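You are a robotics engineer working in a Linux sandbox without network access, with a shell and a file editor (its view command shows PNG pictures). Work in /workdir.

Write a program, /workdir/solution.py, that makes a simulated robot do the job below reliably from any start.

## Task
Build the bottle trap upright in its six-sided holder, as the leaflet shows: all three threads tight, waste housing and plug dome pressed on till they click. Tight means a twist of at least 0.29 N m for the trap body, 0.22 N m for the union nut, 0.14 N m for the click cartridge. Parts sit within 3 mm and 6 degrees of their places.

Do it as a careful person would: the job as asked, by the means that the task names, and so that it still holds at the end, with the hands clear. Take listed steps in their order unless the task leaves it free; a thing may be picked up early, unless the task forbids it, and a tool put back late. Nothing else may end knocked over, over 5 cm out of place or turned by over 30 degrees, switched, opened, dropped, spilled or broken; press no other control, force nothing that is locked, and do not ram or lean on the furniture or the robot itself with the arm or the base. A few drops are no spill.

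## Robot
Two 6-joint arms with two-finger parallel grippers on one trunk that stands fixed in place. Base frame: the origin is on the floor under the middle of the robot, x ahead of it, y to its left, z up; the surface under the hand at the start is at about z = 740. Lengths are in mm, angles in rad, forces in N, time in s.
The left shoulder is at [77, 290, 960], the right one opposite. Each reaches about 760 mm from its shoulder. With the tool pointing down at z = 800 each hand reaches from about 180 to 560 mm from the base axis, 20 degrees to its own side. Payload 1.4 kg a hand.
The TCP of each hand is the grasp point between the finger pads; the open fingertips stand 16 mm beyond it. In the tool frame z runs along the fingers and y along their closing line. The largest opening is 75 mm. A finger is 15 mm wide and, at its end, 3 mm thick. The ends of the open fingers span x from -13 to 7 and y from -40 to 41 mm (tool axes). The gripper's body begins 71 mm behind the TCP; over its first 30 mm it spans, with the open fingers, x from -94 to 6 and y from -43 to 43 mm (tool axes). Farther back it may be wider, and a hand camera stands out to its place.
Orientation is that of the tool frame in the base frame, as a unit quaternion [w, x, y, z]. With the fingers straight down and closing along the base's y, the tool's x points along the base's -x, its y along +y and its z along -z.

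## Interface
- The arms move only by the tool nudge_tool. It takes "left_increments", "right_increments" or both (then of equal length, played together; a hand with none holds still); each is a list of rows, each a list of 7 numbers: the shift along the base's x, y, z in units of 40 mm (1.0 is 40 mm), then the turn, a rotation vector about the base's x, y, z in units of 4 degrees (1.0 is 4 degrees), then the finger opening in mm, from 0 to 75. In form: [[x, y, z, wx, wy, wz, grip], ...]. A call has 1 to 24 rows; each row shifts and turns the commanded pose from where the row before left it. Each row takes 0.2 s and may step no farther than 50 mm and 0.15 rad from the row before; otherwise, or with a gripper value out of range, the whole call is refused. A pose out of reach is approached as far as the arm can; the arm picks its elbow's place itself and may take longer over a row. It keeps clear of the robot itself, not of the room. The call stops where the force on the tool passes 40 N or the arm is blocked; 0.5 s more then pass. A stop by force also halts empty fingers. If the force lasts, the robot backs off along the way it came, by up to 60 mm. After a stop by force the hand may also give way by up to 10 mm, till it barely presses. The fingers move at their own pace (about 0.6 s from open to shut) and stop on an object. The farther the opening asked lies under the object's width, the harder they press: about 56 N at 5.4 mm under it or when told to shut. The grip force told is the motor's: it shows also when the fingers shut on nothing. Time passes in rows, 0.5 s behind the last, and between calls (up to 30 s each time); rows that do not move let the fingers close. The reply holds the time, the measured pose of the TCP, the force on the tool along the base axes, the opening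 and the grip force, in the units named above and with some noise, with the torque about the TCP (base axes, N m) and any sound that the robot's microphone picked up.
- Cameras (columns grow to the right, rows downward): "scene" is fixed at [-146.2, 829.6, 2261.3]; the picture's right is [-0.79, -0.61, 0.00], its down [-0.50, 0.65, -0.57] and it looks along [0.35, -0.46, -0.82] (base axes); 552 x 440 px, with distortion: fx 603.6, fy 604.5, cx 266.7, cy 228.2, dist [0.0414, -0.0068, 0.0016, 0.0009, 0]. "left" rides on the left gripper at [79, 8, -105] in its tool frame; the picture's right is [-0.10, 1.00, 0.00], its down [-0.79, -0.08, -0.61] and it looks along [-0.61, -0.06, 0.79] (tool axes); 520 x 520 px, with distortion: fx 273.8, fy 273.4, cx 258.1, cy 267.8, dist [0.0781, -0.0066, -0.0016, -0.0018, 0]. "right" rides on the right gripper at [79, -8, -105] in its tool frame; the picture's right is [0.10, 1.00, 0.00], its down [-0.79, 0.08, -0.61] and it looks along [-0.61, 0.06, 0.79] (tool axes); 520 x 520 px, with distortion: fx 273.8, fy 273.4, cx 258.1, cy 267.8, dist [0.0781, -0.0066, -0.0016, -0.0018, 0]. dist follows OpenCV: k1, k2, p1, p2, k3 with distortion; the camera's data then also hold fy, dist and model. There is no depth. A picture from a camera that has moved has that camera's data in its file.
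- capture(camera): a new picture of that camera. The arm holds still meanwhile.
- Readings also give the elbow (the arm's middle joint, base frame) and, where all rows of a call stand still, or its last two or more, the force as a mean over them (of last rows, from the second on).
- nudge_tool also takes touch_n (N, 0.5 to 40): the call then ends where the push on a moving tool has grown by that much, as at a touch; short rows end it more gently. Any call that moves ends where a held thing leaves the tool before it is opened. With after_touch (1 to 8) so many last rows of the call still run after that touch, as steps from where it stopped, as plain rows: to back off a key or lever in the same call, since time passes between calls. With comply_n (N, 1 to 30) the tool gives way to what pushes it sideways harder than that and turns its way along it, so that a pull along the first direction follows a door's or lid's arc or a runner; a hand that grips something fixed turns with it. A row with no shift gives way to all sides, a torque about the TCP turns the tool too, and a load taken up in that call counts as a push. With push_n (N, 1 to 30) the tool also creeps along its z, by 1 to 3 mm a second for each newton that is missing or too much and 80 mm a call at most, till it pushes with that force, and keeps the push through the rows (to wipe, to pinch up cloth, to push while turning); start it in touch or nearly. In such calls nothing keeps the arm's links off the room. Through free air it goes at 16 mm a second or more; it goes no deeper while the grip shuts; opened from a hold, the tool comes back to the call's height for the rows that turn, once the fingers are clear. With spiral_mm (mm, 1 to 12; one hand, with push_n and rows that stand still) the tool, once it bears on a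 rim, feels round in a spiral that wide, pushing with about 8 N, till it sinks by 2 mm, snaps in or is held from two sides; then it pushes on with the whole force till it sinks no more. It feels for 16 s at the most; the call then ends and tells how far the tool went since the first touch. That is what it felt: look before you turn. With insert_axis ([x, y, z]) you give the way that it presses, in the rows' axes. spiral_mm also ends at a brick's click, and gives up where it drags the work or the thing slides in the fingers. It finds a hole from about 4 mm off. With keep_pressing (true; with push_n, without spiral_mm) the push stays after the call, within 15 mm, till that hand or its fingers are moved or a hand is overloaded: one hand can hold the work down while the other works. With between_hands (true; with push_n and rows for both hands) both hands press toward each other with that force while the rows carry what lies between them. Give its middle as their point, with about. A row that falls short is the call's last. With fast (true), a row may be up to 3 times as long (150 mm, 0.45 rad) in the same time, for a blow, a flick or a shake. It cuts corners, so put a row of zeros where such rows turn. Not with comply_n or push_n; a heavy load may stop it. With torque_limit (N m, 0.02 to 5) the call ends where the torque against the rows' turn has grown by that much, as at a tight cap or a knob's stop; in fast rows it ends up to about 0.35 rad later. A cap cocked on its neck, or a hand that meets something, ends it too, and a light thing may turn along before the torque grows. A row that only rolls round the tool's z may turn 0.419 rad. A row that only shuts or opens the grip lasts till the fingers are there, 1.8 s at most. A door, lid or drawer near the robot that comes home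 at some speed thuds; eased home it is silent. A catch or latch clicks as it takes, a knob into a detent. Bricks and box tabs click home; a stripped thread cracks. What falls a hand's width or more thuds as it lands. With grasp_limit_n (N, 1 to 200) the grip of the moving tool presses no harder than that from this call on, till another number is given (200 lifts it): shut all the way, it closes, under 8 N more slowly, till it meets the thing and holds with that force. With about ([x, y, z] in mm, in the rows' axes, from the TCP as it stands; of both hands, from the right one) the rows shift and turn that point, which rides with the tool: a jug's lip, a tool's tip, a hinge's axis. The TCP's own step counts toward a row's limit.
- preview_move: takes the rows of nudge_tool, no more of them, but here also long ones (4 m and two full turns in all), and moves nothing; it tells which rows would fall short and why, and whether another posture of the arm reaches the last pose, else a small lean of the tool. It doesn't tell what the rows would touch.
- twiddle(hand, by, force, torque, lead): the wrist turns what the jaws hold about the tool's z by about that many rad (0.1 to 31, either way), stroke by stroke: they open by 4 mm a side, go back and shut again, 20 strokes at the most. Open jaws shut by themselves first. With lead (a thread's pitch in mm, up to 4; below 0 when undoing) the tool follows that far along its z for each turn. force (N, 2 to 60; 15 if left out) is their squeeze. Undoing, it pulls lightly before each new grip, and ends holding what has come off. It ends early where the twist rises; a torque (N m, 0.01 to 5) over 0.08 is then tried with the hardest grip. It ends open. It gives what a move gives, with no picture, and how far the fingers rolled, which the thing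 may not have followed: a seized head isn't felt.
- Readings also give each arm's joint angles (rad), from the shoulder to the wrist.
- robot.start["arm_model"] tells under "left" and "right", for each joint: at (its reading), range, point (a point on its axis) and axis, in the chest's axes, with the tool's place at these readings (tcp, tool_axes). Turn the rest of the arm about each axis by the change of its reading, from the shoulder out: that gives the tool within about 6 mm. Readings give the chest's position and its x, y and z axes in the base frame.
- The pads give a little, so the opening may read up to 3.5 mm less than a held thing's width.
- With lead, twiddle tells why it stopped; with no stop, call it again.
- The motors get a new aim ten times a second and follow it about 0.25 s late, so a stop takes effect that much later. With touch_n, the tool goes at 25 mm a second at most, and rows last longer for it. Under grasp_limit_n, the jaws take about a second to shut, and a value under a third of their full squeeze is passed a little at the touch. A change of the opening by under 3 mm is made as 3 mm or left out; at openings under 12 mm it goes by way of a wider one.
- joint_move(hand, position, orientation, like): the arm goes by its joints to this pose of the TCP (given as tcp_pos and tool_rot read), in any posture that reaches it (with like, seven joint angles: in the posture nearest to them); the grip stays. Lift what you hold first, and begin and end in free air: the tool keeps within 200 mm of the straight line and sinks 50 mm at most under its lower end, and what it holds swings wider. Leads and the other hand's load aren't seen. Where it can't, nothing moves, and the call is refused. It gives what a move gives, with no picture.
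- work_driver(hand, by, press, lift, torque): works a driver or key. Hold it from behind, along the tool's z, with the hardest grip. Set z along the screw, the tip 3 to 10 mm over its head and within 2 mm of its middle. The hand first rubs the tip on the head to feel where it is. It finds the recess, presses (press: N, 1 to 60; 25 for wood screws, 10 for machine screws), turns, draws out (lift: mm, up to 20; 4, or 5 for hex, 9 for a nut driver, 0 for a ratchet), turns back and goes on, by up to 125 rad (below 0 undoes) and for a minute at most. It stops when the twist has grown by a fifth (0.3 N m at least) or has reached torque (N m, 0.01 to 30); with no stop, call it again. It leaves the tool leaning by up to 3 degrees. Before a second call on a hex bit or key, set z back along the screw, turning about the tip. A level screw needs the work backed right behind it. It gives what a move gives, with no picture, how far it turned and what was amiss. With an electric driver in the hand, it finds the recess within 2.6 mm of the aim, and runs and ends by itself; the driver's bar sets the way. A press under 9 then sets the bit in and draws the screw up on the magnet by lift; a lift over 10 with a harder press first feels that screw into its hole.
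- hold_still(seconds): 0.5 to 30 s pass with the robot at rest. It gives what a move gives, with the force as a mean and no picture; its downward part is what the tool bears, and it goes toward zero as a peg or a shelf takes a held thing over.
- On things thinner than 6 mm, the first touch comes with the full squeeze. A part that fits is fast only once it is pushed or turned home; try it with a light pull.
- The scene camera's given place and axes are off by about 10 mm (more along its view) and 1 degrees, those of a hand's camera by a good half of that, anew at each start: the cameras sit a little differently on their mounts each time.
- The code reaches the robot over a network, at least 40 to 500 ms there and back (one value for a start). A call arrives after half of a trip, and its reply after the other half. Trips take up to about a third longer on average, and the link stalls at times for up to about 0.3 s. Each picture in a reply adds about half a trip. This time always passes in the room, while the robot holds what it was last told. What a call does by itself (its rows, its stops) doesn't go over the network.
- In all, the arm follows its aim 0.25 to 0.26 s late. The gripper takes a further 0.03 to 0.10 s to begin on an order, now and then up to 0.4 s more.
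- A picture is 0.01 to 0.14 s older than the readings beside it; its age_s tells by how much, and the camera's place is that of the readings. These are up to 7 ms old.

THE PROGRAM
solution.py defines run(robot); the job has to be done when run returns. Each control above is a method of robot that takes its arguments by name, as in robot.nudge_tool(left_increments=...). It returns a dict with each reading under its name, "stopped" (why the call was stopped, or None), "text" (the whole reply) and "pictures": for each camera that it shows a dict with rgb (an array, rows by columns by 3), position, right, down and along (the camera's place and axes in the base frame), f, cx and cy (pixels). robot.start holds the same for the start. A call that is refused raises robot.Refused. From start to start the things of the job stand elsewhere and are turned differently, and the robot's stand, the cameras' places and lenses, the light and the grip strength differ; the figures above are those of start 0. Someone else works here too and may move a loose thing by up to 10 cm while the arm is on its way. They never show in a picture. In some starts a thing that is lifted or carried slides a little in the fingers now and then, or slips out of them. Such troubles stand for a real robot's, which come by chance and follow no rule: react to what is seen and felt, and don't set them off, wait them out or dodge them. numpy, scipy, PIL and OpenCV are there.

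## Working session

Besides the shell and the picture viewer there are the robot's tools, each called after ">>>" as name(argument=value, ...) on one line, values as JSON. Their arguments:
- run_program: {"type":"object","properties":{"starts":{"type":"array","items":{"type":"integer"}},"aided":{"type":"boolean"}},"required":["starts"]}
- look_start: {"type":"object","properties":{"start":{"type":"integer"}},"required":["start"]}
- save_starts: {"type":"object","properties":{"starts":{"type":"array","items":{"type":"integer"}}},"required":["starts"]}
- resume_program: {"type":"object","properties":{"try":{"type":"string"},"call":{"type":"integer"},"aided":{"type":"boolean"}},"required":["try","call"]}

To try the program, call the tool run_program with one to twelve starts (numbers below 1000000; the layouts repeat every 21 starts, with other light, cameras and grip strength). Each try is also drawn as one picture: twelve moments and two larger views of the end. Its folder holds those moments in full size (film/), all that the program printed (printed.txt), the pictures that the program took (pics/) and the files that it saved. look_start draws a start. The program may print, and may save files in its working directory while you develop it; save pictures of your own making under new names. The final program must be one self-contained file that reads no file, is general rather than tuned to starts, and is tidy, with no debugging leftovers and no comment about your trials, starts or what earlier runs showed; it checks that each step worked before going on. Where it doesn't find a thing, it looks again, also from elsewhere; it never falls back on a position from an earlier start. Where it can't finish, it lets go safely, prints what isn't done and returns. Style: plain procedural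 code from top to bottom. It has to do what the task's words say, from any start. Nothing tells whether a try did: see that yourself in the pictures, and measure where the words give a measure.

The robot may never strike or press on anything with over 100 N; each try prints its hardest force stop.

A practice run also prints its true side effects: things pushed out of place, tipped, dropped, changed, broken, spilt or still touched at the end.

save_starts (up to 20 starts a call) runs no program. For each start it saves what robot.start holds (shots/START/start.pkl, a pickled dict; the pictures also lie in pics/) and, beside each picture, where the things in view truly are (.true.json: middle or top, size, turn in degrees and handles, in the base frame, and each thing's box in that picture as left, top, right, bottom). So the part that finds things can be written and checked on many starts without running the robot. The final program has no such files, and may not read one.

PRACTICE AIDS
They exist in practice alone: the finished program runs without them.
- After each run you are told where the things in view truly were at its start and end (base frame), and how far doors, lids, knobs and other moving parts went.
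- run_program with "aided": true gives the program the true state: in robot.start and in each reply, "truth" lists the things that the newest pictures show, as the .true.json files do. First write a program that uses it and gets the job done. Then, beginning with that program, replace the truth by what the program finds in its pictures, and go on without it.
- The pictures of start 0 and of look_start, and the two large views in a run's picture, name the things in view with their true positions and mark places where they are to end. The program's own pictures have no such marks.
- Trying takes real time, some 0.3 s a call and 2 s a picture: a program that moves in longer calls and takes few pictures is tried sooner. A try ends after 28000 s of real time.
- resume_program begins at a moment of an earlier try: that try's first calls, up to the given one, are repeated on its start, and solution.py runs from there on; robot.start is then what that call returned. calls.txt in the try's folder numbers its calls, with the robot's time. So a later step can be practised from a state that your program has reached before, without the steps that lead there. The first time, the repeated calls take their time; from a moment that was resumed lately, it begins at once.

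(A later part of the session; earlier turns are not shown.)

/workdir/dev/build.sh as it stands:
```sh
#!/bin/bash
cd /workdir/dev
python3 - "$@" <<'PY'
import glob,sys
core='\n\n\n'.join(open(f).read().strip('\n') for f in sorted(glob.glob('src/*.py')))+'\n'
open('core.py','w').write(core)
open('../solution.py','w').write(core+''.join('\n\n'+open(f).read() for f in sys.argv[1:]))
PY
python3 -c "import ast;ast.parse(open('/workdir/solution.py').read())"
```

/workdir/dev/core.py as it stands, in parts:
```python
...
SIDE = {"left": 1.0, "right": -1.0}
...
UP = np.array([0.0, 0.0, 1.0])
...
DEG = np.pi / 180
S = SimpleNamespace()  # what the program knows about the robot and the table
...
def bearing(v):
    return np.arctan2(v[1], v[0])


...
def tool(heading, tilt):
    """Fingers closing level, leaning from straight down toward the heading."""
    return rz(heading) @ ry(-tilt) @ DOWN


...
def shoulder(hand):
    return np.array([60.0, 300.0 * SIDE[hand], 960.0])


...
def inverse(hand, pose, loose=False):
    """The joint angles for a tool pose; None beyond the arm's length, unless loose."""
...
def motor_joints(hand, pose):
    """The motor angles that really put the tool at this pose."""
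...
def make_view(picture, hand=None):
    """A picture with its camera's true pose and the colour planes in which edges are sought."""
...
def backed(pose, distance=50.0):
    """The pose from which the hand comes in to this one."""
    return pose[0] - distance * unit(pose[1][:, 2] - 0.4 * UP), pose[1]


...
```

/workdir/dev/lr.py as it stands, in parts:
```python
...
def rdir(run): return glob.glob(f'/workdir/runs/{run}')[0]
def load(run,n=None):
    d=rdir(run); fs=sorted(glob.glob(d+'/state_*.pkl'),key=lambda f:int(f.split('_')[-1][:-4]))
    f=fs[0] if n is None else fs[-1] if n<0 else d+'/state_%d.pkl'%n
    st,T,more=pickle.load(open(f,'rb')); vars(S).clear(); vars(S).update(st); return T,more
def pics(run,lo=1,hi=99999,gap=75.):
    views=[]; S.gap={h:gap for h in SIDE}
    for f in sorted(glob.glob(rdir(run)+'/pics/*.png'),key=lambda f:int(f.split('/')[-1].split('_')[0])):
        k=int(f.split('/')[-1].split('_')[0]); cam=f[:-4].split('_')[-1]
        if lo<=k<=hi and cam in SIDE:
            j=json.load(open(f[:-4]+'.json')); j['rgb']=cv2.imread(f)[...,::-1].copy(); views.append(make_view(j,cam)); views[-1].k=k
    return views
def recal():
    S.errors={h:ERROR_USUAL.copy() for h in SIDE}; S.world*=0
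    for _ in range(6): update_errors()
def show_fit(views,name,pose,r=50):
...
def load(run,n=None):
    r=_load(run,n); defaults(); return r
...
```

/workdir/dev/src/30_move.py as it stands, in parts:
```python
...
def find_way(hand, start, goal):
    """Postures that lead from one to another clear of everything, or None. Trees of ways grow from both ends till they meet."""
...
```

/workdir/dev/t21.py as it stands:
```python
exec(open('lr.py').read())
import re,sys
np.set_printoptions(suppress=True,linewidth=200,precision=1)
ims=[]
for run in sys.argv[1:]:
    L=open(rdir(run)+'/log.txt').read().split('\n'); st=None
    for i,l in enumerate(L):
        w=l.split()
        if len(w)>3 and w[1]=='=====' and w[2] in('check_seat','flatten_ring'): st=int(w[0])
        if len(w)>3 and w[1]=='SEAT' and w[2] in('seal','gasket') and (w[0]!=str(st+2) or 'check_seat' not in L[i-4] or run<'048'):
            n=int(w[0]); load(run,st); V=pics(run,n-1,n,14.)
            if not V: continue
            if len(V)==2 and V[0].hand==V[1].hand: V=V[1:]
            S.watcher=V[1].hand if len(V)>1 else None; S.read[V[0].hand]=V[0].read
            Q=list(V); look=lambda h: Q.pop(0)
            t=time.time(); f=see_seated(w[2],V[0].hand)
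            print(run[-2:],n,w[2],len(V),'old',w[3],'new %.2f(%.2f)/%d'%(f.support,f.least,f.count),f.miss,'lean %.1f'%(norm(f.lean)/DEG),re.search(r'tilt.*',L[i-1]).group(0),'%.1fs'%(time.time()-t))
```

```bash
cd /workdir/dev && cat src/60_cal.py src/65_survey.py src/66_find.py
```

```text
# ---------------------------------------------------------------- learning the arms' errors

# The holder's place and turn, the rack's against it, and how each seems to lean in pictures.
WORLD_SPREAD = np.r_[40, 40, 4 * DEG, 2, 2, 0.3 * DEG, [0.7 * DEG] * 4]


def begin(robot):
    S.robot, S.read, S.gap, S.fixed, S.places, S.sightings, S.mounts = robot, {}, {}, {}, {}, [], {}
    S.built, S.hold, S.watcher, S.unseen, S.leaflet_doubt = [], {}, None, True, np.array([25, 100, 0])
    S.motor, S.trail, S.tried = {}, {hand: 0.0 for hand in SIDE}, []
    note(robot.start)
    S.command = dict(S.read)
    S.grip = {hand: 75.0 for hand in SIDE}
    S.errors = {hand: ERROR_USUAL.copy() for hand in SIDE}
    S.world = np.zeros(len(WORLD_SPREAD))


def measure_mount(views):
    """Finds how a hand's camera sits on its mount from the fingers' outline in its pictures."""
    hand = views[0].hand
    lens, points, tangents = mount(hand), [], []
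    for side in (1, -1):
        corners = (FINGER + [0, views[0].gap / 2, 0]) * [1, side, 1] - lens[0]
        for a, b, count in zip(corners, corners[1:], (8, 8, 4, 2, 10, 12)):
            points += [a + (b - a) * (k + 0.5) / count for k in range(count)]
            tangents += [side * unit(a - b)] * count
    bare = [SimpleNamespace(lens=v.lens, planes=v.planes, hidden=0 * v.hidden, hand=None, pose=(np.zeros(3), lens[1])) for v in views]
    fit = fit_pose(bare, lambda eye: (np.array(points), np.array(tangents)), (np.zeros(3), np.eye(3)), [12] * 3 + [DEG] * 3,
                   (30, 22, 15, 10, 7, 5, 3, 2, 1.5), np.array([1.0, 0, 0]))
    if fit.support > 0.7:
        error = -np.r_[fit.pose[0], turn_vector(fit.pose[1])]
        S.mounts[hand] = error, whitener(fit.information / len(views), 0.1, 0.03 * DEG)
        if not S.sightings:
            S.errors[hand][MOUNT] = error


def whitener(information, shift_floor, turn_floor):
    """The matrix that scales a pose's misses by how well a fit has told them."""
    spread = 2 * np.linalg.inv(information + np.diag([1e-3] * 3 + [1] * 3)) + np.diag([shift_floor ** 2] * 3 + [turn_floor ** 2] * 3)
    return np.linalg.cholesky(np.linalg.inv(spread)).T


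def plate_poses(world):
    holder = S.first_guess[0] + [*world[:2], 0], rz(world[2]) @ S.first_guess[1]
    return {"holder": holder, "rack": compose(holder, (RACK_FROM_HOLDER + [*world[3:5], 0], rz(world[5])))}


def sighting_misses(hand, values):
    """How far the plates, as a hand has seen them, lie from where these errors and this world would put them."""
    errors, world = values[:len(ERROR_USUAL)], values[len(ERROR_USUAL):]
    plates, lens = plate_poses(world), mount(hand, errors)
    leans = {"holder": turn([*world[6:8], 0]), "rack": turn([*world[8:10], 0])}
    midway = shoulder(hand) + [430, 0, -160], DOWN  # here the readings tell the tool's place well, whatever its lean
    misses = [(real_pose(hand, inverse(hand, midway), errors)[0] - midway[0]) / 2, np.zeros(3),
              S.mounts[hand][1] @ (errors[MOUNT] - S.mounts[hand][0]) if hand in S.mounts else np.zeros(6)]
    for seen in S.sightings:
        if seen.hand == hand:
            at, R = plates[seen.name]
            lens_pose = compose(real_pose(hand, seen.q, errors, seen.torques), lens)
            at, R = compose(seen.lens_pose, compose(invert(lens_pose), (at, leans[seen.name] @ R)))
            misses.append(seen.scale @ np.r_[at - seen.pose[0], cv2.Rodrigues(R @ seen.pose[1].T)[0][:, 0]])
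    return np.concatenate(misses)


def update_errors():
    """One robust least-squares step for both arms' errors and the plates' places."""
    count = len(ERROR_USUAL)
    spread = np.r_[ERROR_SPREAD, ERROR_SPREAD, WORLD_SPREAD]
    usual = np.r_[ERROR_USUAL, ERROR_USUAL, 0 * WORLD_SPREAD]
    values = np.r_[S.errors["left"], S.errors["right"], S.world]
    misses, slopes = [], []
    for k, hand in enumerate(SIDE):
        own = np.r_[k * count:(k + 1) * count, 2 * count:len(values)]
        misses.append(sighting_misses(hand, values[own]))
        slopes.append(np.zeros((len(misses[-1]), len(values))))
        for column, nudge in zip(own, 1e-3 * np.diag(spread[own])):
            slopes[-1][:, column] = (sighting_misses(hand, values[own] + nudge) - misses[-1]) / 1e-3
    misses, J = np.concatenate(misses), np.vstack(slopes)
    trust = np.ones(len(misses))
    for _ in range(5):
        step = -np.linalg.solve(J.T @ (J * trust[:, None]) + np.eye(len(values)), J.T @ (trust * misses) + (values - usual) / spread)
        trust = np.repeat(1 / (1 + ((misses + J @ step).reshape(-1, 6) ** 2).sum(1) / 25), 6)
    values = values + step * spread
    S.errors = {"left": values[:count], "right": values[count:2 * count]}
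    S.world = values[2 * count:]
    S.fixed.update(plate_poses(S.world))


def learn_from(view):
    """Adds what a hand's picture shows of holder and rack to what is known of the arm."""
    known = sum(seen.hand == view.hand for seen in S.sightings)
    q = inverse(view.hand, view.read, loose=True)
    count = len(S.sightings)
    for name in PLATES:
        fit = sight_plate(view, name, 90 if known < 2 else 40 if known < 8 else 10)
        if fit:
            S.sightings.append(SimpleNamespace(hand=view.hand, name=name, q=q, torques=weight_torques(view.hand, q), lens_pose=view.pose,
                                               pose=fit.pose, scale=whitener(fit.information, 0.3, 0.3 * DEG)))
    if len(S.sightings) > count:
        update_errors()
        locate_view(view)


def viewpoint(hand, target, R, distance, spot=(0.0, -0.4)):
    """The tool's pose from which the target shows at a spot of the picture's free half."""
    lens, axes = mount(hand, S.errors[hand])
    return target - distance * R @ axes @ unit(np.array([*spot, 1])) - R @ lens, R


def calibrate(hand, count=12):
    """Looks at holder and rack from many postures; gives the pictures."""
    random, postures, views = np.random.default_rng(1), [], []
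    for k in range(count):
        choices, room = [], room_for(hand)
        for _ in range(600):
            target = S.fixed["holder" if random.random() < 0.8 else "rack"][0]
            R = tool(bearing(target - shoulder(hand)) + random.uniform(-1.3, 1.3), random.uniform(-0.4, 1.0)) @ rz(random.normal() * 0.3)
            pose = viewpoint(hand, target, R, random.uniform(210, 420), (random.uniform(-0.3, 0.3), random.uniform(-0.55, -0.35)))
            if slack(hand, pose) > 0.1 and pose[0][2] > TABLE + (200 if k < 2 else 160) and room(pose) > 35:
                q = inverse(hand, pose)
                choices.append((min([norm(q - seen) for seen in postures], default=-norm(q - inverse(hand, aim(hand), True))), q, pose))
            if len(choices) > 25:
                break
        choices.sort(key=lambda choice: choice[0])
        if choices:
            _, q, pose = choices[len(choices) // 3 if 0 < k < 3 else -1]
            postures.append(q)
            travel(hand, pose)
            views.append(look(hand))
            if k < 2:
                measure_mount(views)
                locate_view(views[-1])
            learn_from(views[-1])
    measure_mount(views)
    update_errors()
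    return views
# ---------------------------------------------------------------- finding the parts

def view_of(target, distance, earlier=()):
    """Takes a picture of a spot on the table, from a side from which the earlier ones don't show it."""
    under = TRUNK_HALF[:2] + 60 - [target[0], abs(target[1])]
    if under.min() > 0:
        target = target + ([under[0], 0, 0] if under[0] < under[1] else [0, under[1] * np.sign(target[1]), 0])
    sights = [unit(target - view.pose[0]) for view in earlier if norm(target - view.pose[0]) < 1.5 * distance and in_sight(view, pixels(view, [target]))[0]]
    choices = []
    for hand in (hand for hand in SIDE if target[1] * SIDE[hand] > -150):
        room = room_for(hand)
        for aside in np.arange(-75, 76, 15) * DEG:
            for tilt, farther in ((-15, 1), (0, 1), (12, 1), (24, 1), (36, 1), (0, 1.25), (24, 1.25), (36, 1.25), (36, 1.6), (48, 1.6), (48, 2.1)):
                pose = viewpoint(hand, target, tool(bearing(target - shoulder(hand)) + aside, tilt * DEG), farther * distance, (0, -0.45))
                if slack(hand, pose) > 0.1 and room(pose) > 30:
                    eye = place(pose, mount(hand)[0])
                    novelty = min([norm(unit(target - eye) - seen) for seen in sights] + [0.6]) + unscreened(eye, target + 10 * UP)
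                    choices.append((2 * novelty - farther - 0.1 * abs(aside) - 0.01 * abs(tilt - 24) - norm(target - shoulder(hand)) / 2000, hand, pose))
    if not choices:
        raise Trouble("a spot on the table can't be looked at")
    _, hand, pose = max(choices, key=lambda choice: choice[0])
    S.grip[hand] = 75.0
    travel(hand, pose)
    return look(hand)


def look_round(earlier=()):
    """Pictures of all the table round the holder, of each spot from two new sides."""
    views = []
    for y in (400, 135, -135, -400):
        for x in (-160, -160, 140, 140):
            views.append(view_of(place(S.fixed["holder"], [x, y, 0]), 320, [*earlier, *views]))
            learn_from(views[-1])
    return views
# How each paint differs from the table's, as logarithms of red over green and of green over blue.
PAINTS = {"table": (0, 0), "plain": (0.13, -0.09), "wood": (0.4, 0.32), "red": (1.1, 0.29), "blue": (-0.4, -0.68), "brass": (0.41, 1.26)}
# What gives a part away, as paint_spots takes it. The tube mirrors the table, but its mouth is dark.
PATCHES = {"plain": ("plain", 22, 17, 52, 12), "seal": ("black", 12, 27.5, 42, 3), "tube": ("black", 98, 5, 24, 4), "washer": ("blue", 14, 18, 36, 2),
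           "gasket": ("red", 6, 25, 42, 2), "cartridge": ("brass", 14, 6, 32, 2)}


def shows(view, points):
    """Which points of space are in a picture's free part."""
    return in_sight(view, pixels(view, points)) & ((points - view.pose[0]) @ view.pose[1][:, 2] > 20)


def table_grid(cell):
    x, y = np.meshgrid(np.arange(-360, 381, cell), np.arange(-600, 601, cell), indexing="ij")
    return place(S.fixed["holder"], np.dstack([x, y, 0 * x]))


def paint(view, name):
    """Where a picture shows one of the paints, or black."""
    if not hasattr(view, "paints"):
        logs = np.log(cv2.GaussianBlur(view.rgb.astype(np.float32), (0, 0), 1) + 6)
        spots = table_grid(15)[6:-14, 6:-6].reshape(-1, 3)
        spots = spots[shows(view, spots)]
        logs -= np.median(sample(logs, pixels(view, spots)) if len(spots) > 20 else logs[:200].reshape(-1, 3), 0)
        view.paints = cdist((logs[..., :2] - logs[..., 1:]).reshape(-1, 2), list(PAINTS.values())).argmin(1).reshape(view.hidden.shape).astype(np.uint8)
        view.black = logs.mean(2) < -1.15
    return np.float32(view.black if name == "black" else view.paints == list(PAINTS).index(name))


def stencil(view, name):
    """A picture in which nothing but one paint shows."""
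    return SimpleNamespace(**{**vars(view), "edges": {}, "planes": cv2.GaussianBlur(np.dstack([40 * paint(view, name)] * 3), (0, 0), 1.2)})


def leaflet_outline(eye):
    """The leaflet's lower edge and the lower ends of its sides."""
    slope = ry(LEAFLET_LEAN)[:, 2]
    foot = [([0, y, 0], [0, 1, 0]) for y in np.linspace(-LEAFLET_HALF, LEAFLET_HALF, 30)]
    sides = [(up * slope + [0, y, 0], slope) for y in (-LEAFLET_HALF, LEAFLET_HALF) for up in np.arange(4, 70, 4)]
    return [np.array(column, float) for column in zip(*foot, *sides)]


def find_leaflet(views):
    """Finds the leaflet by where it covers the table."""
    start = S.fixed["leaflet"]
    line = place(start, [[20, y, 20] for y in range(-300, 301, 50)])
    views = sorted(views, key=lambda view: -shows(view, line).sum())[:8]
    masks = [stencil(view, "table") for view in views]
    guesses = [(start[0], start[1] @ rz(a * DEG)) for a in sorted(range(-20, 21, 4), key=abs)]
    S.fixed["leaflet"] = locate(masks, leaflet_outline, guesses, spread_in(start[1], [30, 75, 0.5], [0.1, 0.1, 3])).pose
    S.leaflet_doubt = np.zeros(3)


def unscreened(eye, points):
    """Which points neither the leaflet nor the robot's trunk covers, seen from a place."""
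    ends = np.array([(TRUNK + side * (TRUNK_HALF + 4) - eye) / (points - eye + 1e-6) for side in (-1, 1)])
    past_trunk = np.maximum(ends.min(0).max(-1), 0) > np.minimum(ends.max(0).min(-1), 1)
    page = invert(compose(S.fixed["leaflet"], (np.zeros(3), ry(LEAFLET_LEAN))))
    eye, points = place(page, eye), place(page, points)
    crossing = eye + (points - eye) * (eye[0] / np.minimum(eye[0] - points[..., :1], -1e-6))
    return past_trunk & ((points[..., 0] < 0) | (np.abs(crossing[..., 1]) > LEAFLET_HALF + 5))


def paint_spots(views, colour, height, radius, clear, count):
    """The places at a height over the table where the pictures agree on a ring of paint with none at the distance clear round it."""
    cell = 5
    grid = table_grid(cell) + height * UP
    total, weights = 0, 0.1
    for view in views:
        sight = view.pose[0] - grid
        weight = shows(view, grid) * unscreened(view.pose[0], grid) * (sight[..., 2] / norm(sight)) ** 2 * (300 / np.maximum(norm(sight), 250)) ** 2
        total, weights = total + weight * sample(paint(view, colour), pixels(view, grid)), weights + weight
    plan = cv2.GaussianBlur(np.float32(total / weights), (0, 0), 0.6)
    cells = np.dstack(np.indices(plan.shape)[::-1])
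    ring, round_it = ([sample(plan, cells + r / cell * level(a)[:2]) for a in np.arange(12) * np.pi / 6] for r in (radius, clear))
    page = place(invert(S.fixed["leaflet"]), grid)
    free = (page[..., 0] < -5) | (np.abs(page[..., 1]) > LEAFLET_HALF + 15)
    scores = (free * (np.mean(ring, 0) - np.percentile(round_it, 75, 0))).ravel()
    grid, paints = grid.reshape(-1, 3), (free * plan ** 3).ravel() + 1e-9
    spots = [grid[k] for k in peaks(scores, grid, 0.9 * clear, count) if scores[k] > max(0.25 * scores.max(), 0.05)]
    for _ in range(3):
        spots = [np.average(grid, 0, paints * (norm(grid - spot) < 0.9 * clear)) for spot in spots]
    return spots


def rest_poses(name, fallen):
    """The ways in which a part may rest on the table: lists of its turns, and its middle's height."""
    part, yaws = PARTS[name], np.arange(0, 360, 15) * DEG
    turns = yaws[:4] if name == "cup" else yaws if name == "body" else [0]
    upright = [([rz(yaw) @ rx(flip) for yaw in turns], part.height / 2) for flip in (0, np.pi)]
    lying = [([rz(yaw) @ rx(np.pi / 2 + part.slope) @ rz(roll) for yaw in yaws], part.lying) for roll in ((-0.25, np.pi + 0.25) if name == "body" else (0,))]
    if not fallen:
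        return lying if name in ("body", "cartridge") else upright[:1]
    return upright[:1 if name in ("seal", "tube", "gasket") else 2] * (name != "cartridge") + lying * (part.height > 15)


def ground_under(spot):
    """The height of the table, the rack's rails or the wooden plates at a spot."""
    tops = [pose[0][2] + half[2] for pose, half, _ in fixed_blocks("holder") + fixed_blocks("rack")[:2]
            if (np.abs(place(invert(pose), spot))[:2] < np.add(half[:2], 3)).all()]
    return max([TABLE] + tops)


def best_views(views, spot, radius):
    """The few nearest pictures that show all of a spot from above."""
    ring = spot + radius * np.array([level(a) for a in np.arange(6)] + [UP])
    merits = [(shows(view, ring) & unscreened(view.pose[0], ring)).mean() ** 3 * (view.pose[0] - spot)[2] / max(norm(view.pose[0] - spot), 200) ** 2
              for view in views]
    return [views[k] for k in np.argsort(merits)[::-1][:3] if merits[k] > 0.4 * max(merits)]


def fit_resting(views, name, spot, turns, height):
    """Fits a part that rests in one of some turns with its middle near a spot."""
    part = PARTS[name]
    middle = np.array([*spot[:2], ground_under(spot) + height])
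    views = best_views(views, middle, part.radius)
    if not views:
        return SimpleNamespace(score=0)
    lies, perched = not standing((0, turns[0] * np.sign(turns[0][2, 2]))), name == "cartridge"
    spread = spread_in(np.eye(3), [7, 7, 5 if perched else 2], [7 if perched else 2] * 2 + [8] if lies else [0.5, 0.5, 8 if len(turns) > 1 else 0.01])
    outline = part_outline(name, anchor=part.height / 2, spacing=4)
    fit = locate(views, outline, [(middle, R) for R in turns], spread)
    alone = [fit_pose([view], outline, fit.pose, [2] * 3 + [DEG] * 3, (3, 1.5)) for view in views]
    fit.score = np.average([own.support for own in alone], weights=[own.count + 1 for own in alone]) - 0.005 * fit.strayed
    fit.pose = place(fit.pose, -part.height / 2 * UP), fit.pose[1]
    return fit


def find_parts(views, names, fallen=False):
    """Finds parts in pictures of the table, the clearest first, away from those that are known; gives the names of those not found."""
    finds, spots = [], {}
    for name in names:
        part = PARTS[name]
        for turns, height in rest_poses(name, fallen):
            key = PATCHES.get(name, PATCHES["plain"]) if name != "tube" or height > part.radius else PATCHES["plain"]
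            if key not in spots:
                spots[key] = paint_spots(views, *key)
            for spot in spots[key]:
                if all(norm((spot - centre_of(other, pose))[:2]) > 15 for other, pose in S.places.items() if other not in names):
                    finds.append((fit_resting(views, name, spot, turns, height), name))
    missing, taken = list(names), []
    for fit, name in sorted(finds, key=lambda find: -find[0].score):
        if name in missing and fit.score > 0.35:
            middle, colour = centre_of(name, fit.pose), PATCHES.get(name, PATCHES["plain"])[0]
            if all(norm((middle - at)[:2]) > 35 for at, its_colour in taken if its_colour == colour):
                S.places[name] = fit.pose
                missing.remove(name)
                taken.append((middle, colour))
    return missing
```

```bash
cd /workdir/dev && cat src/70_grasp.py xlog.py sm.sh lg.sh ms.py; cat t20.py
```

```text
# ---------------------------------------------------------------- choosing grasps

PAD = np.array([-2.0, 0.0, 8.0])  # the point of the finger pads that is put on a part's axis


def grasp(name, zone, heading, tilt, roll=0.0):
    """The tool's pose in a part's frame. Rolled by a quarter turn, it takes a flange by its faces."""
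    R = tool(heading, tilt)
    pad = PAD + [0, 0, (2, 2, 5)[zone] * (name == "cartridge")]
    dip = max((R @ (pad - corner))[2] for corner in FINGER[2:5] * [1, 0, 1])
    _, height, aside = PARTS[name].grips[zone]
    point = height * UP - aside * level(heading) if abs(roll) > 1 else (height + dip) * UP + aside * R[:, 1]
    return point - R @ rz(roll) @ pad, R @ rz(roll)


def opening_for(name, zone):
    return min(PARTS[name].grips[zone][0] + 18, 75)


def by_wall(name):
    return PARTS[name].grips[0][2] != 0


def standing(pose):
    return pose[1][2, 2] > 0.8


def centre_of(name, pose):
    return place(pose, PARTS[name].height / 2 * UP)


def grounded(name, pose):
    """A part's pose, raised if it seems to reach into the table."""
    least = PARTS[name].height / 2 if abs(pose[1][2, 2]) > 0.9 else PARTS[name].lying
    return pose[0] + max(TABLE + least - centre_of(name, pose)[2], 0) * UP, pose[1]


def backed(pose, distance=50.0):
    """The pose from which the hand comes in to this one."""
    return pose[0] - distance * unit(pose[1][:, 2] - 0.4 * UP), pose[1]


def grasps(name, pose):
    """Ways to hold a part that rests at this pose: (zone, heading, tilt, roll) in its own frame."""
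    if standing(pose):
        leans = [(zone, tilt, 0) for zone in range(1 + by_wall(name)) for tilt in (-24, -12, 0, 12, 22, 30, 37, 43, 48, 52, 56, 61)]
        leans += [(1, 68, roll) for roll in (-90, 90) if name == "strainer"]
        return [(zone, heading, tilt * DEG, roll * DEG) for heading in np.arange(0, 360, 15) * DEG for zone, tilt, roll in leans]
    below = bearing(-pose[1][2])
    zones = [zone for zone, grip in enumerate(PARTS[name].grips) if not grip[2]]
    return [(zone, below + slope * DEG + (tilt < 0) * np.pi, tilt * DEG, roll * DEG) for zone in zones
            for slope in (0, -12, 12, -24, 24) for tilt in (*range(42, 143, 6), *range(-138, -37, 6))
            for roll in ((0, -16, 16) if name == "cartridge" else (0,))]


def merit(hand, pose, balls, nearest, brush=0.0, elbow=0.6):
    """How comfortably a hand gets to a pose and away again, if it may seem to brush things by so much; zero where it can't."""
    ease = min(slack(hand, pose, elbow), 0.4)
    if ease < 0.03 or slack(hand, backed(pose), elbow) < 0.03:
        return 0.0
    room = min(nearest(arm_balls(hand, at, balls)) for at in (pose, backed(pose, 20), backed(pose)))
    return np.interp(room, [-brush, 0, 0.8, 4], [0, 0.3 * (brush > 0), 0.6, 1]) * (ease / 0.4) ** 0.5 * (1 - 0.8 * abs(pose[1][2, 1]))


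def pick_options(name, turn_of=None):
    """The grasps that can be made on a resting part, the best first: (merit, hand, way)."""
    pose, options = grounded(name, S.places[name]), []
    nearest, itself = surroundings(obstacles([name], turn_of)), surroundings(part_blocks(name, (np.zeros(3), np.eye(3))), False)
    for hand in SIDE:
        for zone, (width, _, aside) in enumerate(PARTS[name].grips):
            balls, shut = hand_balls(hand, opening_for(name, zone)), hand_balls(hand, width + 3)
            for way in (way for way in grasps(name, pose) if way[0] == zone):
                at = compose(pose, grasp(name, *way))
                worth = merit(hand, at, balls, nearest, 2.5)
                if worth and (aside or itself(np.c_[place(grasp(name, *way[:3]), shut[:, :3]), shut[:, 3]]) > 0):
                    straight = 0.7 + 0.3 * np.cos(bearing(at[1][:, 1]) - bearing(at[0] - shoulder(hand)) - np.pi / 2)
                    tries = sum(norm(at[0] - old[0]) < 30 and np.trace(at[1].T @ old[1]) > 2.85 for old in S.tried)
                    options.append((worth * straight * 0.6 ** tries * (0.5 if way[3] or zone > 1 else 1), hand, way))
    return sorted(options, reverse=True)


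def rise(name):
    """How far above its seat a part is clear of those before it."""
    return max([HOLDER_TOP] + [PARTS[other].seat + PARTS[other].height for other in parts_before(name)]) - PARTS[name].seat


def seat_chooser(name):
    """A function that tells, for a grasp, how well the part can be brought to its seat and by which turn: (merit, yaw)."""
    nearest, known = surroundings(obstacles([name, "holder"] if name == "cup" else [name], name)), {}

    def best_turn(hand, way):
        zone, heading, tilt, roll = way
        width, _, aside = PARTS[name].grips[zone]
        if zone and not aside or roll or not 0 <= tilt < (45 if name in CLICKS else 92) * DEG:
            return 0.0, 0.0
        hold, balls = grasp(name, *way), hand_balls(hand, width + 10)
        outward = bearing(S.fixed["holder"][0] - shoulder(hand)) - bearing(S.fixed["holder"][1][:, 0]) - heading
        best = 0.0, 0.0
        for yaw in np.arange(6) * 60 * DEG if name == "cup" else outward + np.array([0, -20, 20, -45, 45, -70, 70]) * DEG:
            worth = merit(hand, compose(seat_pose(name, yaw, PARTS[name].let_go + 3), hold), balls, nearest, elbow=BENT_ELBOW)
            if worth and slack(hand, compose(seat_pose(name, yaw, rise(name) + 25), hold)) > 0.05:
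                lean = 1 - 0.5 * abs(tilt - (12 if aside else 30) * DEG)
                best = max(best, (worth * lean * (0.55 + 0.45 * np.cos(yaw - outward)), yaw))
        return best

    def choose(hand, way):
        key = hand, way[0], *way[2:], round(wrap(way[1], 60 * DEG), 2) if name == "cup" else 0
        if key not in known:
            known[key] = way[1], *best_turn(hand, way)
        heading, worth, yaw = known[key]
        return worth, yaw + heading - way[1]
    return choose


def plan_direct(name, options):
    """The best of some grasps for taking a part straight to its seat: (merit, hand, way, yaw)."""
    choose = seat_chooser(name)
    return max(((worth * at_seat, hand, way, yaw) for worth, hand, way in options for at_seat, yaw in [choose(hand, way)]), default=(0,))


def laid_down(name, pose, spot, yaw):
    """A resting part's pose when it is turned about the upright and put on the bare table at a spot."""
    R = pose[1]
    if standing(pose):
        return np.array([*spot, TABLE]), rz(yaw) @ swing(R[:, 2], UP) @ R
    R = rz(yaw) @ swing(R[:, 2], unit(R[:, 2] * [1, 1, name == "body"])) @ R
    return np.array([*spot, TABLE + PARTS[name].lying]) - PARTS[name].height / 2 * R[:, 2], R


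def plan_move(name, options):
    """The best way to put a part where it can be taken better: (merit, hand, way, new pose)."""
    pose, now, then = S.places[name], obstacles([name]), obstacles([name], name)
    near_now, near_then, clear, choose = surroundings(now), surroundings(then), surroundings(now + then, False), seat_chooser(name)
    size = np.hypot(PARTS[name].radius, PARTS[name].height / 2 * (not standing(pose)))
    spots = [(x, y) for x in range(240, 580, 40) for y in range(-480, 481, 40) if clear(np.array([[x, y, TABLE + 15, size]])) > 25]
    flat = laid_down(name, pose, spots[0], 0)
    finals = [(choose(hand, way)[0], hand, way) for hand in SIDE for way in grasps(name, flat)
              if standing(pose) or abs((flat[1] @ grasp(name, *way)[1])[2, 1]) < 0.1]
    finals = [final for final in finals if final[0] > 0.5 * max(finals)[0]] or options
    random, balls, best = np.random.default_rng(0), {}, (0,)

    def worth_at(staged, option, nearest):
        worth, hand, way = option
        if (hand, way[0]) not in balls:
            balls[hand, way[0]] = hand_balls(hand, opening_for(name, way[0]))
        return worth * merit(hand, compose(staged, grasp(name, *way)), balls[hand, way[0]], nearest, 4)

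    for _ in range(2500):
        staged = laid_down(name, pose, spots[random.integers(len(spots))], random.uniform(-np.pi, np.pi))
        first = options[int(random.random() ** 2 * len(options))]
        ease = worth_at(staged, first, near_now)
        if ease * (max(finals)[0] + 0.02) > best[0]:
            later = max(worth_at(staged, finals[k], near_then) for k in random.integers(len(finals), size=6))
            roomy = min(clear(np.array([[*centre_of(name, staged), size]])), 70) / 70
            near = np.exp(-((norm((centre_of(name, staged) - shoulder(first[1]))[:2]) - 370) / 200) ** 2)
            best = max(best, (ease * (later + 0.02 * near) * roomy, *first[1:], staged), key=lambda plan: plan[0])
    return best


def in_the_way(name):
    """Whether a part should be moved before its turn: it has rolled against something, or the trap would bar it."""
    pose = S.places[name]
    if name == "cartridge" and surroundings(obstacles([name, "rack", "leaflet"]), False)(part_balls(name, pose)) < 4:
        return bool(pick_options(name))
    if norm((centre_of(name, pose) - S.fixed["holder"][0])[:2]) > 160:
        return False
    now, then = (max(pick_options(name, turn_of), default=(0,))[0] for turn_of in (None, name))
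    return then < 0.4 and now > 1.5 * then
import pickle, time, os, traceback
SHORT={'trap cup':'cup','cup seal':'seal','trap body':'body','dip tube':'tube','cone washer':'washer','union nut':'nut','waste housing':'housing','basin gasket':'gasket','waste strainer':'strainer','click cartridge':'cartridge','plug dome':'dome'}
TRUTH={}; VERB=[0]; LOG=open('log.txt','w'); DEPTH=[0]; OPEN=[]; NSHOT=[0]
exec(open('/workdir/dev/dbg.py').read())
def log(*a): print('%4d'%getattr(getattr(S,'robot',0),'n',0),' '*DEPTH[0],*a,file=LOG,flush=True)
class Spy:
    def __init__(s,r,n=0): s.r=r; s.start=r.start; s.take(r.start); s.n=n; s.Refused=r.Refused
    def take(s,reply):
        for t in reply.get('truth') or []:
            if t['name'] in SHORT: TRUTH[SHORT[t['name']]]=t
        return reply
    def __getattr__(s,n):
        def call(**k):
            s.n+=1; r=s.take(getattr(s.r,n)(**k))
            if n!='capture' and (r['stopped'] and 'torque' not in str(r['stopped']) or 'heard' in r['text'] or 'reach' in r['text']): log('!!',r['stopped'],extra_text(r)[:200])
            return r
        return call
def extra_text(r): return ' | '.join(l for l in r['text'].split('\n') if not l.startswith(('left_','right_','time','chest','head pan','left joints allow','right joints allow','stops so far')) and l.strip())
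def tr(n):
    if n not in TRUTH: return ''
    t=TRUTH[n]; return 'T[%s %s yaw %s tilt %s z %s]'%(n,t['centre'][:2],t['yaw'],t['tilt'],t['foot_top_z'])
def checkpoint(**more):
    pickle.dump(({k:v for k,v in vars(S).items() if k not in('robot','finds')},TRUTH,more),open('state_%d.pkl'%S.robot.n,'wb'))
def restore(robot,run,n):
    d,T,more=pickle.load(open(f'/workdir/runs/{run}/state_{n}.pkl','rb')); vars(S).update(dict(motor={},trail={h:0. for h in SIDE},tried=[])); vars(S).update(d); TRUTH.update(T); S.robot=Spy(robot,n); return more
def report(tag,hand):
    r=S.reply; log('%-8s'%tag,'at',here(hand)[0].round(1),'lag',(aim(hand)[0]-here(hand)[0]).round(1),'F',r[hand+'_contact_force'],'T',r[hand+'_torque'],'gap',r[hand+'_finger_gap'])
def flush_shots():
    for v,k in OPEN:
        M=[m for m in v.marks if len(m[1])]
        if len(M)>3: M=[max(M,key=lambda m:m[0])]
        if not M: continue
        P=np.vstack([m[1] for m in M]); c=(P.min(0)+P.max(0))/2
        try:
            im=crop_draw(v,c,max(norm(P-c).max()*1.1,35),[m[1] for m in M],size=400)
            cv2.putText(im,'%d %s '%(k,v.hand[0])+' '.join('%.2f'%m[0] for m in M),(3,14),0,.5,(255,255,0),1); cv2.imwrite('s%04d.jpg'%k,im[...,::-1])
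        except Exception: pass
    del OPEN[:-1]
def wrap_fn(name,before=None,after=None,indent=True):
    f=globals()[name]
    def g(*a,**k):
        if before: before(*a,**k)
        DEPTH[0]+=indent
        try: r=f(*a,**k)
        finally: DEPTH[0]-=indent
        if after: after(r,*a,**k)
        return r
    globals()[name]=g
def _looked(v,cam):
    if len(OPEN)>1: flush_shots()
    v.marks=[]; OPEN.append((v,S.robot.n))
wrap_fn('look',after=_looked)
def _located(f,views,outline,*a):
    for view in views:
        if any(view is v for v,_ in OPEN) and not S.unseen: view.marks.append((f.support,trace(view,outline,f.pose)[0]))
wrap_fn('locate',after=_located)
REC=[]
wrap_fn('note',after=lambda r,*a: hasattr(S,'command') and REC.append(('n',S.robot.n,dict(S.read),dict(S.command),{h:(r[h+'_contact_force'],r[h+'_torque']) for h in SIDE})),indent=False)
def _reg(s,view,others):
    REC.append(('r',S.robot.n,view.hand,s,view.marks[-1][0] if view.marks else 0,view.read))
    log('reg',view.hand[0],s.round(1),'%.2f/%d'%(view.marks[-1][0],len(view.marks[-1][1])) if view.marks else ''); view.marks=[]
wrap_fn('register',after=_reg)
wrap_fn('see_in_tower',after=lambda f,views,name,poses,anchor,*a: log('see',name,'%.2f(%.2f)/%d'%(f.support,f.least,f.count),'moved',(f.point-place(poses[0],anchor*UP)).round(1),'at',(f.point-S.fixed['holder'][0]).round(1),'lean',(f.pose[1][:2,2]/DEG).round(1),tr(name)))
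wrap_fn('see_resting',after=lambda f,view,name,pose,within: log('resting',name,within,'%.2f/%d'%(f.support,f.count),(f.pose[0]-pose[0]).round(1),(turn_vector(f.pose[1]@pose[1].T)/DEG).round(1),tr(name)))
wrap_fn('see_held',after=lambda f,view,name: log('held',name,'%.2f/%d'%(f.support,f.count),(compose(invert(view.tool),f.pose)[0]-S.hold[view.hand].pose[0]).round(1),(turn_vector(compose(invert(view.tool),f.pose)[1]@S.hold[view.hand].pose[1].T)/DEG).round(1),'gap',view.gap,tr(name)))
def _stage(tag):
    def f(*a,**k):
        checkpoint(stage=tag,args=a); log('=====',tag,*[x for x in a if isinstance(x,str)],'t%.0f'%S.reply['time'],'cpu%.0f'%time.process_time())
    return f
for _n in ('build_in','put_in','tighten','shift_part','check_seat','flatten_ring'): wrap_fn(_n,before=_stage(_n))
wrap_fn('take',before=lambda n,h,w,*a: log('take',n,h,w[0],(np.array(w[1:])/DEG).round(),'q2 %.2f'%inverse(h,compose(S.places[n],grasp(n,*w)),True)[2]),after=lambda r,n,h,*a: log('taken',r,'gap',S.gap[h]))
wrap_fn('plan_direct',after=lambda r,n,o: log('direct',n,len(o),'%.2f'%r[0]))
wrap_fn('plan_move',after=lambda r,n,*a: log('move',n,'%.2f'%r[0],r[3][0].round() if len(r)>1 else ''))
FITS=[]
wrap_fn('fit_resting',after=lambda f,v,n,*a: FITS.append((f,n)))
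wrap_fn('find_parts',before=lambda *a,**k: FITS.clear(),after=lambda r,v,names,*a,**k: log('found',len(v),'missing',r,' '.join('%s %.2f%s'%(n,max([f.score for f,m in FITS if m==n],default=0),centre_of(n,S.places[n]).round() if n in S.places else '') for n in names)))
wrap_fn('find_again',before=lambda n,near,*a,**k: log('FIND AGAIN',n,near.round(),tr(n)),after=lambda r,n,*a,**k: log('found again',S.places[n][0].round(),S.places[n][1][:,2],tr(n)))
wrap_fn('survey',after=lambda r: log('holder',S.fixed['holder'][0],bearing(S.fixed['holder'][1][:,0])/DEG,'leaflet',S.fixed['leaflet'][0],*[tr(n) for n in PARTS]))
wrap_fn('watch',after=lambda r,h,*a: log('watch',S.watcher,here(h)[0].round()))
wrap_fn('lower',after=lambda r,h,s,ax,d,*a: report('lowered %.1f of %.1f'%(r,d),h))
wrap_fn('press',after=lambda r,h,m: report('pressed %s'%r,h))
wrap_fn('see_seated',after=lambda f,n,*a: log('SEAT',n,'%.2f'%f.support,f.miss.round(1),(f.lean[:2]/DEG).round(1)))
wrap_fn('press_ring',before=lambda n,h,l: log('PRESS RING',n,l.round(2)))
def _trouble(self,*a): Exception.__init__(self,*a); log('TROUBLE',*a)
Trouble.__init__=_trouble
wrap_fn('plan_strokes',after=lambda r,*a: log('strokes',(np.array(r)/DEG).round()))
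wrap_fn('screw',before=lambda *a: VERB.__setitem__(0,1),after=lambda r,n,h: (VERB.__setitem__(0,0),log('screwed',n,round(r/DEG))))
wrap_fn('send',after=lambda r,h,p,**k: VERB[0] and (VERB[0]>1 or len(p)<3 and S.grip[h]==0 and not k or 'torque_limit' in k) and report('send%d'%len(p),h),indent=False)
_run=run
def guarded(f,*a):
    try: f(*a)
    except Exception: log(traceback.format_exc()); print(traceback.format_exc()[-600:])
    finally: flush_shots(); pickle.dump(REC,open('rec.pkl','wb')); log('END t%.0f'%S.reply['time'],'cpu%.0f'%time.process_time(),*[tr(n) for n in S.built])
def run(robot): guarded(_run,Spy(robot))
#!/bin/bash
# sm.sh RUN : one-line-per-step summary
python3 - "$@" <<'PY'
import sys,re
for run in sys.argv[1:]:
    out=[]
    for l in open(f'/workdir/runs/{run}/log.txt'):
        w=l.split()
        if len(w)<2 or not w[0].isdigit(): continue
        if w[1]=='=====' and w[2]=='build_in': out.append(f'| {w[0]} {w[3].upper()}')
        elif w[1]=='=====' and w[2]=='shift_part': out.append('mv:'+w[3])
        elif w[1]=='taken' and w[2]=='False': out.append(f'miss@{w[0]}')
        elif w[1]=='lowered': out.append('L' if float(w[2])>float(w[4])-3 else f'l{float(w[2]):.0f}')
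        elif w[1]=='PRESS': out.append('PR')
        elif w[1]=='SEAT': out.append('s'+w[3][1:])
        elif w[1]=='TROUBLE': out.append(f'TR@{w[0]}')
        elif w[1]=='FIND': out.append(f'FIND@{w[0]}')
        elif w[1]=='screwed': out.append(w[3]+'deg')
        elif w[1]=='pressed': out.append('click' if w[2]=='True' else 'NOCLICK')
        elif w[1]=='!!' and 'snap' not in l:
            t='F!'+w[0] if 'force' in l else 'oa' if 'other arm' in l else 'rb' if "robot's body" in l else '!'+w[0]
            if t!=out[-1] if out else True: out.append(t)
        elif w[1]=='END': out.append(f'| END {w[0]} {w[3]}')
    print(run,' '.join(out))
PY
#!/bin/bash
# lg.sh RUN from to [pattern to drop]
awk -v a=$2 -v b=$3 '$1+0>=a && $1+0<=b' /workdir/runs/$1/log.txt | grep -v "${4:-^$}" | sed 's/  */ /g; s/\[ /[/g; s/ \]/]/g' | cut -c1-${W:-200}
import sys,glob,cv2,numpy as np
d=glob.glob(f'/workdir/runs/{sys.argv[1]}*')[0]; a,b=(map(int,sys.argv[2:4]) if len(sys.argv)>2 else (0,99999))
fs=[f for f in sorted(glob.glob(d+'/s[0-9]*.*g')) if a<=int(f.split('/')[-1][1:-4])<=b][:20]
ims=[cv2.resize(cv2.imread(f),(400,400)) for f in fs]; n=min(4,len(ims)); ims+=[0*ims[0]]*(-len(ims)%n)
cv2.imwrite('/workdir/dev/a.png',np.vstack([np.hstack(ims[k:k+n]) for k in range(0,len(ims),n)]))
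exec(open('lr.py').read())
np.set_printoptions(suppress=True,linewidth=200,precision=2)
load('049_start58',598)
o=pick_options('housing'); print([(round(w,2),h,(np.array(y[1:])/DEG).round().tolist()) for w,h,y in o[:4]])
w,hand,way,yaw=plan_direct('housing',o); pose=backed(compose(grounded('housing',S.places['housing']),grasp('housing',*way)))
S.grip[hand]=75; room=room_for(hand); print(S.gap,room(pose),room(aim(hand)),motor_joints(hand,pose),inverse(hand,S.command[hand],True), aim('left')[0])
S.command['left']=forward('left',motor_joints('left',(np.array([215, 470, 1010.0]), tool(0.8, 0.3))))
t=time.time(); print(find_way(hand,inverse(hand,S.command[hand],True),motor_joints(hand,pose)),time.time()-t)
room=room_for(hand)
for d in (0,20,40,60,100,140): print(d,[round(room((pose[0]+d*v,pose[1]))) for v in (UP,-pose[1][:,2],unit(UP-pose[1][:,2]))],slack(hand,(pose[0]+d*UP,pose[1])))
load('049_start47',-1); print(S.built[-1])
hand='left'; foot=S.places['housing'][0]
for h in SIDE: S.command[h]=forward(h,motor_joints(h,(np.array([215, 470*SIDE[h], 1010.0]), tool(0.8*SIDE[h], 0.3))))
room=room_for(hand)
for aside in np.arange(20,-21,-5):
    R=tool(bearing(foot-shoulder(hand))-aside*DEG,90*DEG); pose=foot-2*UP-11*R[:,2],R
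    print(aside,round(slack(hand,pose),2),round(slack(hand,backed(pose,40)),2),round(room(pose)),round(room(backed(pose,40))),motor_joints(hand,pose))
```

```bash
cd /workdir/runs/049_start46 && ls pics | sort -n | head -30 | tr '\n' ' '; ls pics/*.png | wc -l; head -12 calls.txt | cut -c1-150; grep -c capture calls.txt; ls | head -20 | tr '\n' ' '; cd /workdir/dev; export OMP_NUM_THREADS=1; python3 t20.py
```

```text
000_left.json 000_left.png 000_right.json 000_right.png 000_scene.json 000_scene.png 004_scene.json 004_scene.png 007_left.json 007_left.png 010_left.json 010_left.png 012_left.json 012_left.png 015_left.json 015_left.png 017_left.json 017_left.png 020_left.json 020_left.png 022_left.json 022_left.png 025_left.json 025_left.png 027_left.json 027_left.png 030_left.json 030_left.png 032_left.json 032_left.png 375
1 2.0 s nudge_tool
2 2.8 s nudge_tool
3 4.8 s nudge_tool
4 4.9 s capture
5 8.4 s nudge_tool
6 9.2 s nudge_tool
7 9.3 s capture
8 11.9 s nudge_tool
9 12.0 s capture
10 14.0 s nudge_tool
11 14.1 s capture
12 18.3 s nudge_tool
372
calls.txt film film.png log.txt pics printed.txt rec.pkl s0091.jpg s0100.jpg s0105.jpg s0109.jpg s0110.jpg s0114.jpg s0115.jpg s0133.jpg s0134.jpg s0137.jpg s0142.jpg s0143.jpg s0147.jpg [(np.float64(0.94), 'right', [45.0, 56.0, 0.0]), (np.float64(0.94), 'right', [45.0, 61.0, 0.0]), (np.float64(0.89), 'right', [60.0, 56.0, 0.0]), (np.float64(0.89), 'right', [60.0, 61.0, 0.0])]
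{'left': 75.2, 'right': 72.0} 33.37507556151188 18.812034852008992 [ 0.01  1.06  0.89  0.71  0.96 -0.87] [ 0.11  0.51  1.4   0.93  1.3  -0.8 ] [ 213.13  470.05 1005.97]
[array([-0.12,  0.56,  1.44,  1.24,  1.28, -0.88]), array([-0.16,  0.59,  0.99,  0.84,  0.88, -1.  ]), array([ 0.01,  1.06,  0.89,  0.71,  0.96, -0.87])] 0.2522311210632324
0 [33, 33, 33] 0.04290890766533417
20 [37, 31, 34] -0.017408288672841388
40 [43, 35, 39] -0.10027678757667036
60 [45, 39, 39] -0.22395450171949471
100 [64, 50, 52] -1.0
140 [90, 62, 67] -1.0
cartridge
20 -1.0 0.38 8 21 [ 0.77  1.6   0.21 -0.14  1.07 -0.  ]
15 0.09 0.45 8 21 [ 0.8   1.47  0.48 -0.28  1.18 -0.  ]
10 0.15 0.49 8 21 [ 0.82  1.41  0.6  -0.34  1.29 -0.  ]
5 0.18 0.52 8 21 [ 0.85  1.38  0.65 -0.37  1.4  -0.  ]
0 0.19 0.53 8 21 [ 0.87  1.37  0.68 -0.38  1.52 -0.  ]
-5 0.18 0.52 8 21 [ 0.9   1.37  0.67 -0.38  1.63 -0.  ]
-10 0.15 0.49 8 21 [ 0.92  1.39  0.63 -0.36  1.74 -0.  ]
-15 0.09 0.45 8 21 [ 0.95  1.43  0.56 -0.32  1.86 -0.  ]
-20 0.01 0.38 8 21 [ 0.97  1.51  0.4  -0.23  1.97 -0.  ]
```

```bash
cd /workdir/dev && export OMP_NUM_THREADS=1 && python3 - <<'E'
s=open('lr.py').read()
a=s.index('def pics('); b=s.index('def recal')
s=s[:a]+'''def pics(run,lo=1,hi=99999,gap=75.):
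    views=[]; S.gap={h:gap for h in SIDE}
    calls=[int(l.split()[0]) for l in open(rdir(run)+'/calls.txt') if 'capture' in l]
    fs=[f for f in sorted(glob.glob(rdir(run)+'/pics/*.png'),key=lambda f:int(f.split('/')[-1].split('_')[0])) if int(f.split('/')[-1].split('_')[0])]
    for k,f in zip(calls[len(calls)-len(fs):],fs):
        cam=f[:-4].split('_')[-1]
        if lo<=k<=hi and cam in SIDE:
            j=json.load(open(f[:-4]+'.json')); j['rgb']=cv2.imread(f)[...,::-1].copy(); views.append(make_view(j,cam)); views[-1].k=k
    return views
'''+s[b:]
open('lr.py','w').write(s)
E
./build.sh xlog.py; python3 t21.py 049_start{44,47,58,43,46,48} 046_start{21,23,24,26,33}
cat >> t20.py <<'E'
R=tool(bearing(foot-shoulder(hand))-10*DEG,90*DEG); pose=backed((foot-2*UP-11*R[:,2],R),40); S.grip[hand]=70
t=time.time(); print(find_way(hand,inverse(hand,S.command[hand],True),motor_joints(hand,pose)),time.time()-t)
E
python3 t20.py | tail -2
```

```text
44 183 seal 2 old 0.84 new 0.53(0.41)/146 [-0.3 -0.1 -0.2] lean 3.1 tilt 0 z [792.0, 796.0]] 1.0s
44 591 gasket 2 old 0.85 new 0.69(0.64)/192 [ 1.2 -0.2 -0.9] lean 2.1 tilt 0 z [952.0, 960.0]] 1.2s
47 232 seal 2 old 0.49 new 0.58(0.41)/165 [-5.6  2.4  7. ] lean 24.8 tilt 27 z [783.0, 820.0]] 1.2s
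47 249 seal 2 old 0.39 new 0.13(0.10)/152 [5.8 3.4 6.2] lean 21.7 tilt 71 z [752.0, 825.0]] 1.2s
47 271 seal 2 old 0.43 new 0.16(0.11)/113 [-2.3 -4.4  7.7] lean 22.5 tilt 71 z [752.0, 825.0]] 1.2s
47 1397 gasket 2 old 0.79 new 0.54(0.45)/190 [-1.3 -0.9  0.5] lean 1.9 tilt 0 z [952.0, 960.0]] 1.2s
58 179 seal 2 old 0.57 new 0.43(0.43)/80 [ 1.3 -0.1  0.6] lean 0.5 tilt 13 z [790.0, 811.0]] 0.9s
58 198 seal 2 old 0.70 new 0.50(0.50)/80 [-0.1  0.1  0.4] lean 1.4 tilt 0 z [792.0, 796.0]] 0.9s
43 198 seal 2 old 0.50 new 0.33(0.30)/154 [ 0.1 -0.5  7.9] lean 7.8 tilt 2 z [797.0, 804.0]] 1.0s
43 220 seal 2 old 0.77 new 0.43(0.35)/146 [-0.1 -0.3  0.2] lean 2.6 tilt 0 z [792.0, 796.0]] 1.0s
43 671 gasket 2 old 0.68 new 0.54(0.47)/190 [ 0.2 -0.5 -0.5] lean 3.7 tilt 0 z [952.0, 960.0]] 1.2s
46 182 seal 2 old 0.73 new 0.47(0.41)/156 [-4.6 -1.5  6.9] lean 22.5 tilt 21 z [786.0, 818.0]] 1.0s
46 204 seal 2 old 0.50 new 0.48(0.40)/154 [-4.4 -1.5  6.2] lean 21.3 tilt 21 z [786.0, 818.0]] 1.0s
46 1245 gasket 2 old 0.76 new 0.49(0.36)/190 [-0.7 -0.7  0.2] lean 1.2 tilt 1 z [952.0, 961.0]] 1.2s
48 180 seal 2 old 0.77 new 0.49(0.39)/148 [-0.4  0.6 -0.9] lean 1.4 tilt 0 z [792.0, 796.0]] 1.0s
48 650 gasket 2 old 0.76 new 0.50(0.35)/188 [-1.  -1.1 -0.7] lean 0.9 tilt 0 z [952.0, 960.0]] 1.2s
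21 230 seal 2 old 0.76 new 0.42(0.40)/128 [-0.9 -1.2  5.6] lean 13.2 tilt 15 z [788.0, 814.0]] 1.0s
21 241 seal 1 old 0.56 new 0.37(0.37)/74 [-0.7 -0.8  5.6] lean 12.2 tilt 14 z [788.0, 813.0]] 0.5s
21 252 seal 1 old 0.58 new 0.41(0.41)/72 [-0.8 -0.8  5.6] lean 12.0 tilt 14 z [788.0, 813.0]] 0.5s
21 266 seal 1 old 0.48 new 0.41(0.41)/76 [-0.5 -0.8  5.5] lean 11.3 tilt 14 z [788.0, 813.0]] 0.5s
21 728 gasket 2 old 0.49 new 0.45(0.29)/190 [3.6 5.5 1.4] lean 7.8 tilt 7 z [950.0, 968.0]] 1.2s
21 741 gasket 1 old 0.61 new 0.52(0.52)/93 [-0.7 -1.1 -1.3] lean 3.0 tilt 0 z [952.0, 960.0]] 0.9s
23 204 seal 2 old 0.81 new 0.51(0.50)/154 [-0.6 -0.2  5. ] lean 9.4 tilt 10 z [790.0, 808.0]] 1.0s
23 216 seal 1 old 0.67 new 0.50(0.50)/74 [-0.4  0.5  6.2] lean 12.3 tilt 10 z [790.0, 808.0]] 0.6s
23 230 seal 1 old 0.74 new 0.47(0.47)/76 [0.5 0.8 6.5] lean 10.7 tilt 10 z [790.0, 808.0]] 0.5s
23 241 seal 1 old 0.75 new 0.42(0.42)/76 [-0.3 -1.   5.9] lean 8.4 tilt 10 z [790.0, 808.0]] 0.5s
24 240 seal 2 old 0.85 new 0.44(0.42)/152 [-0.4  0.   0.1] lean 1.5 tilt 0 z [792.0, 796.0]] 1.0s
24 866 gasket 2 old 0.81 new 0.53(0.51)/190 [-0.4  0.3 -0.3] lean 3.0 tilt 0 z [952.0, 960.0]] 1.2s
26 285 seal 2 old 0.51 new 0.58(0.56)/150 [-0.4 -0.8  6. ] lean 8.2 tilt 8 z [794.0, 809.0]] 1.3s
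26 298 seal 1 old 0.59 new 0.50(0.50)/76 [-0.3  0.2  6.4] lean 8.3 tilt 8 z [794.0, 809.0]] 0.5s
26 312 seal 1 old 0.54 new 0.46(0.46)/76 [ 0.7 -0.1  5.9] lean 8.3 tilt 8 z [794.0, 809.0]] 0.5s
26 322 seal 1 old 0.52 new 0.46(0.46)/78 [ 0.2 -0.5  7.5] lean 11.4 tilt 8 z [794.0, 809.0]] 0.5s
33 237 seal 2 old 0.46 new 0.50(0.43)/144 [-0.6  0.2  6.5] lean 8.6 tilt 8 z [794.0, 810.0]] 1.0s
33 249 seal 1 old 0.48 new 0.49(0.49)/74 [ 0.6 -1.3  6.1] lean 9.3 tilt 8 z [794.0, 810.0]] 0.5s
33 262 seal 1 old 0.50 new 0.44(0.44)/72 [ 0.4 -1.4  6.4] lean 9.1 tilt 8 z [794.0, 810.0]] 0.5s
33 666 gasket 2 old 0.62 new 0.46(0.37)/188 [-0.9 -1.4 -0.4] lean 3.4 tilt 0 z [952.0, 960.0]] 1.1s
-20 0.01 0.38 8 21 [ 0.97  1.51  0.4  -0.23  1.97 -0.  ]
[array([ 0.73,  1.01,  1.2 , -0.26,  1.26, -0.05]), array([ 0.81,  1.16,  1.06, -0.55,  1.27, -0.  ])] 0.5086987018585205
```

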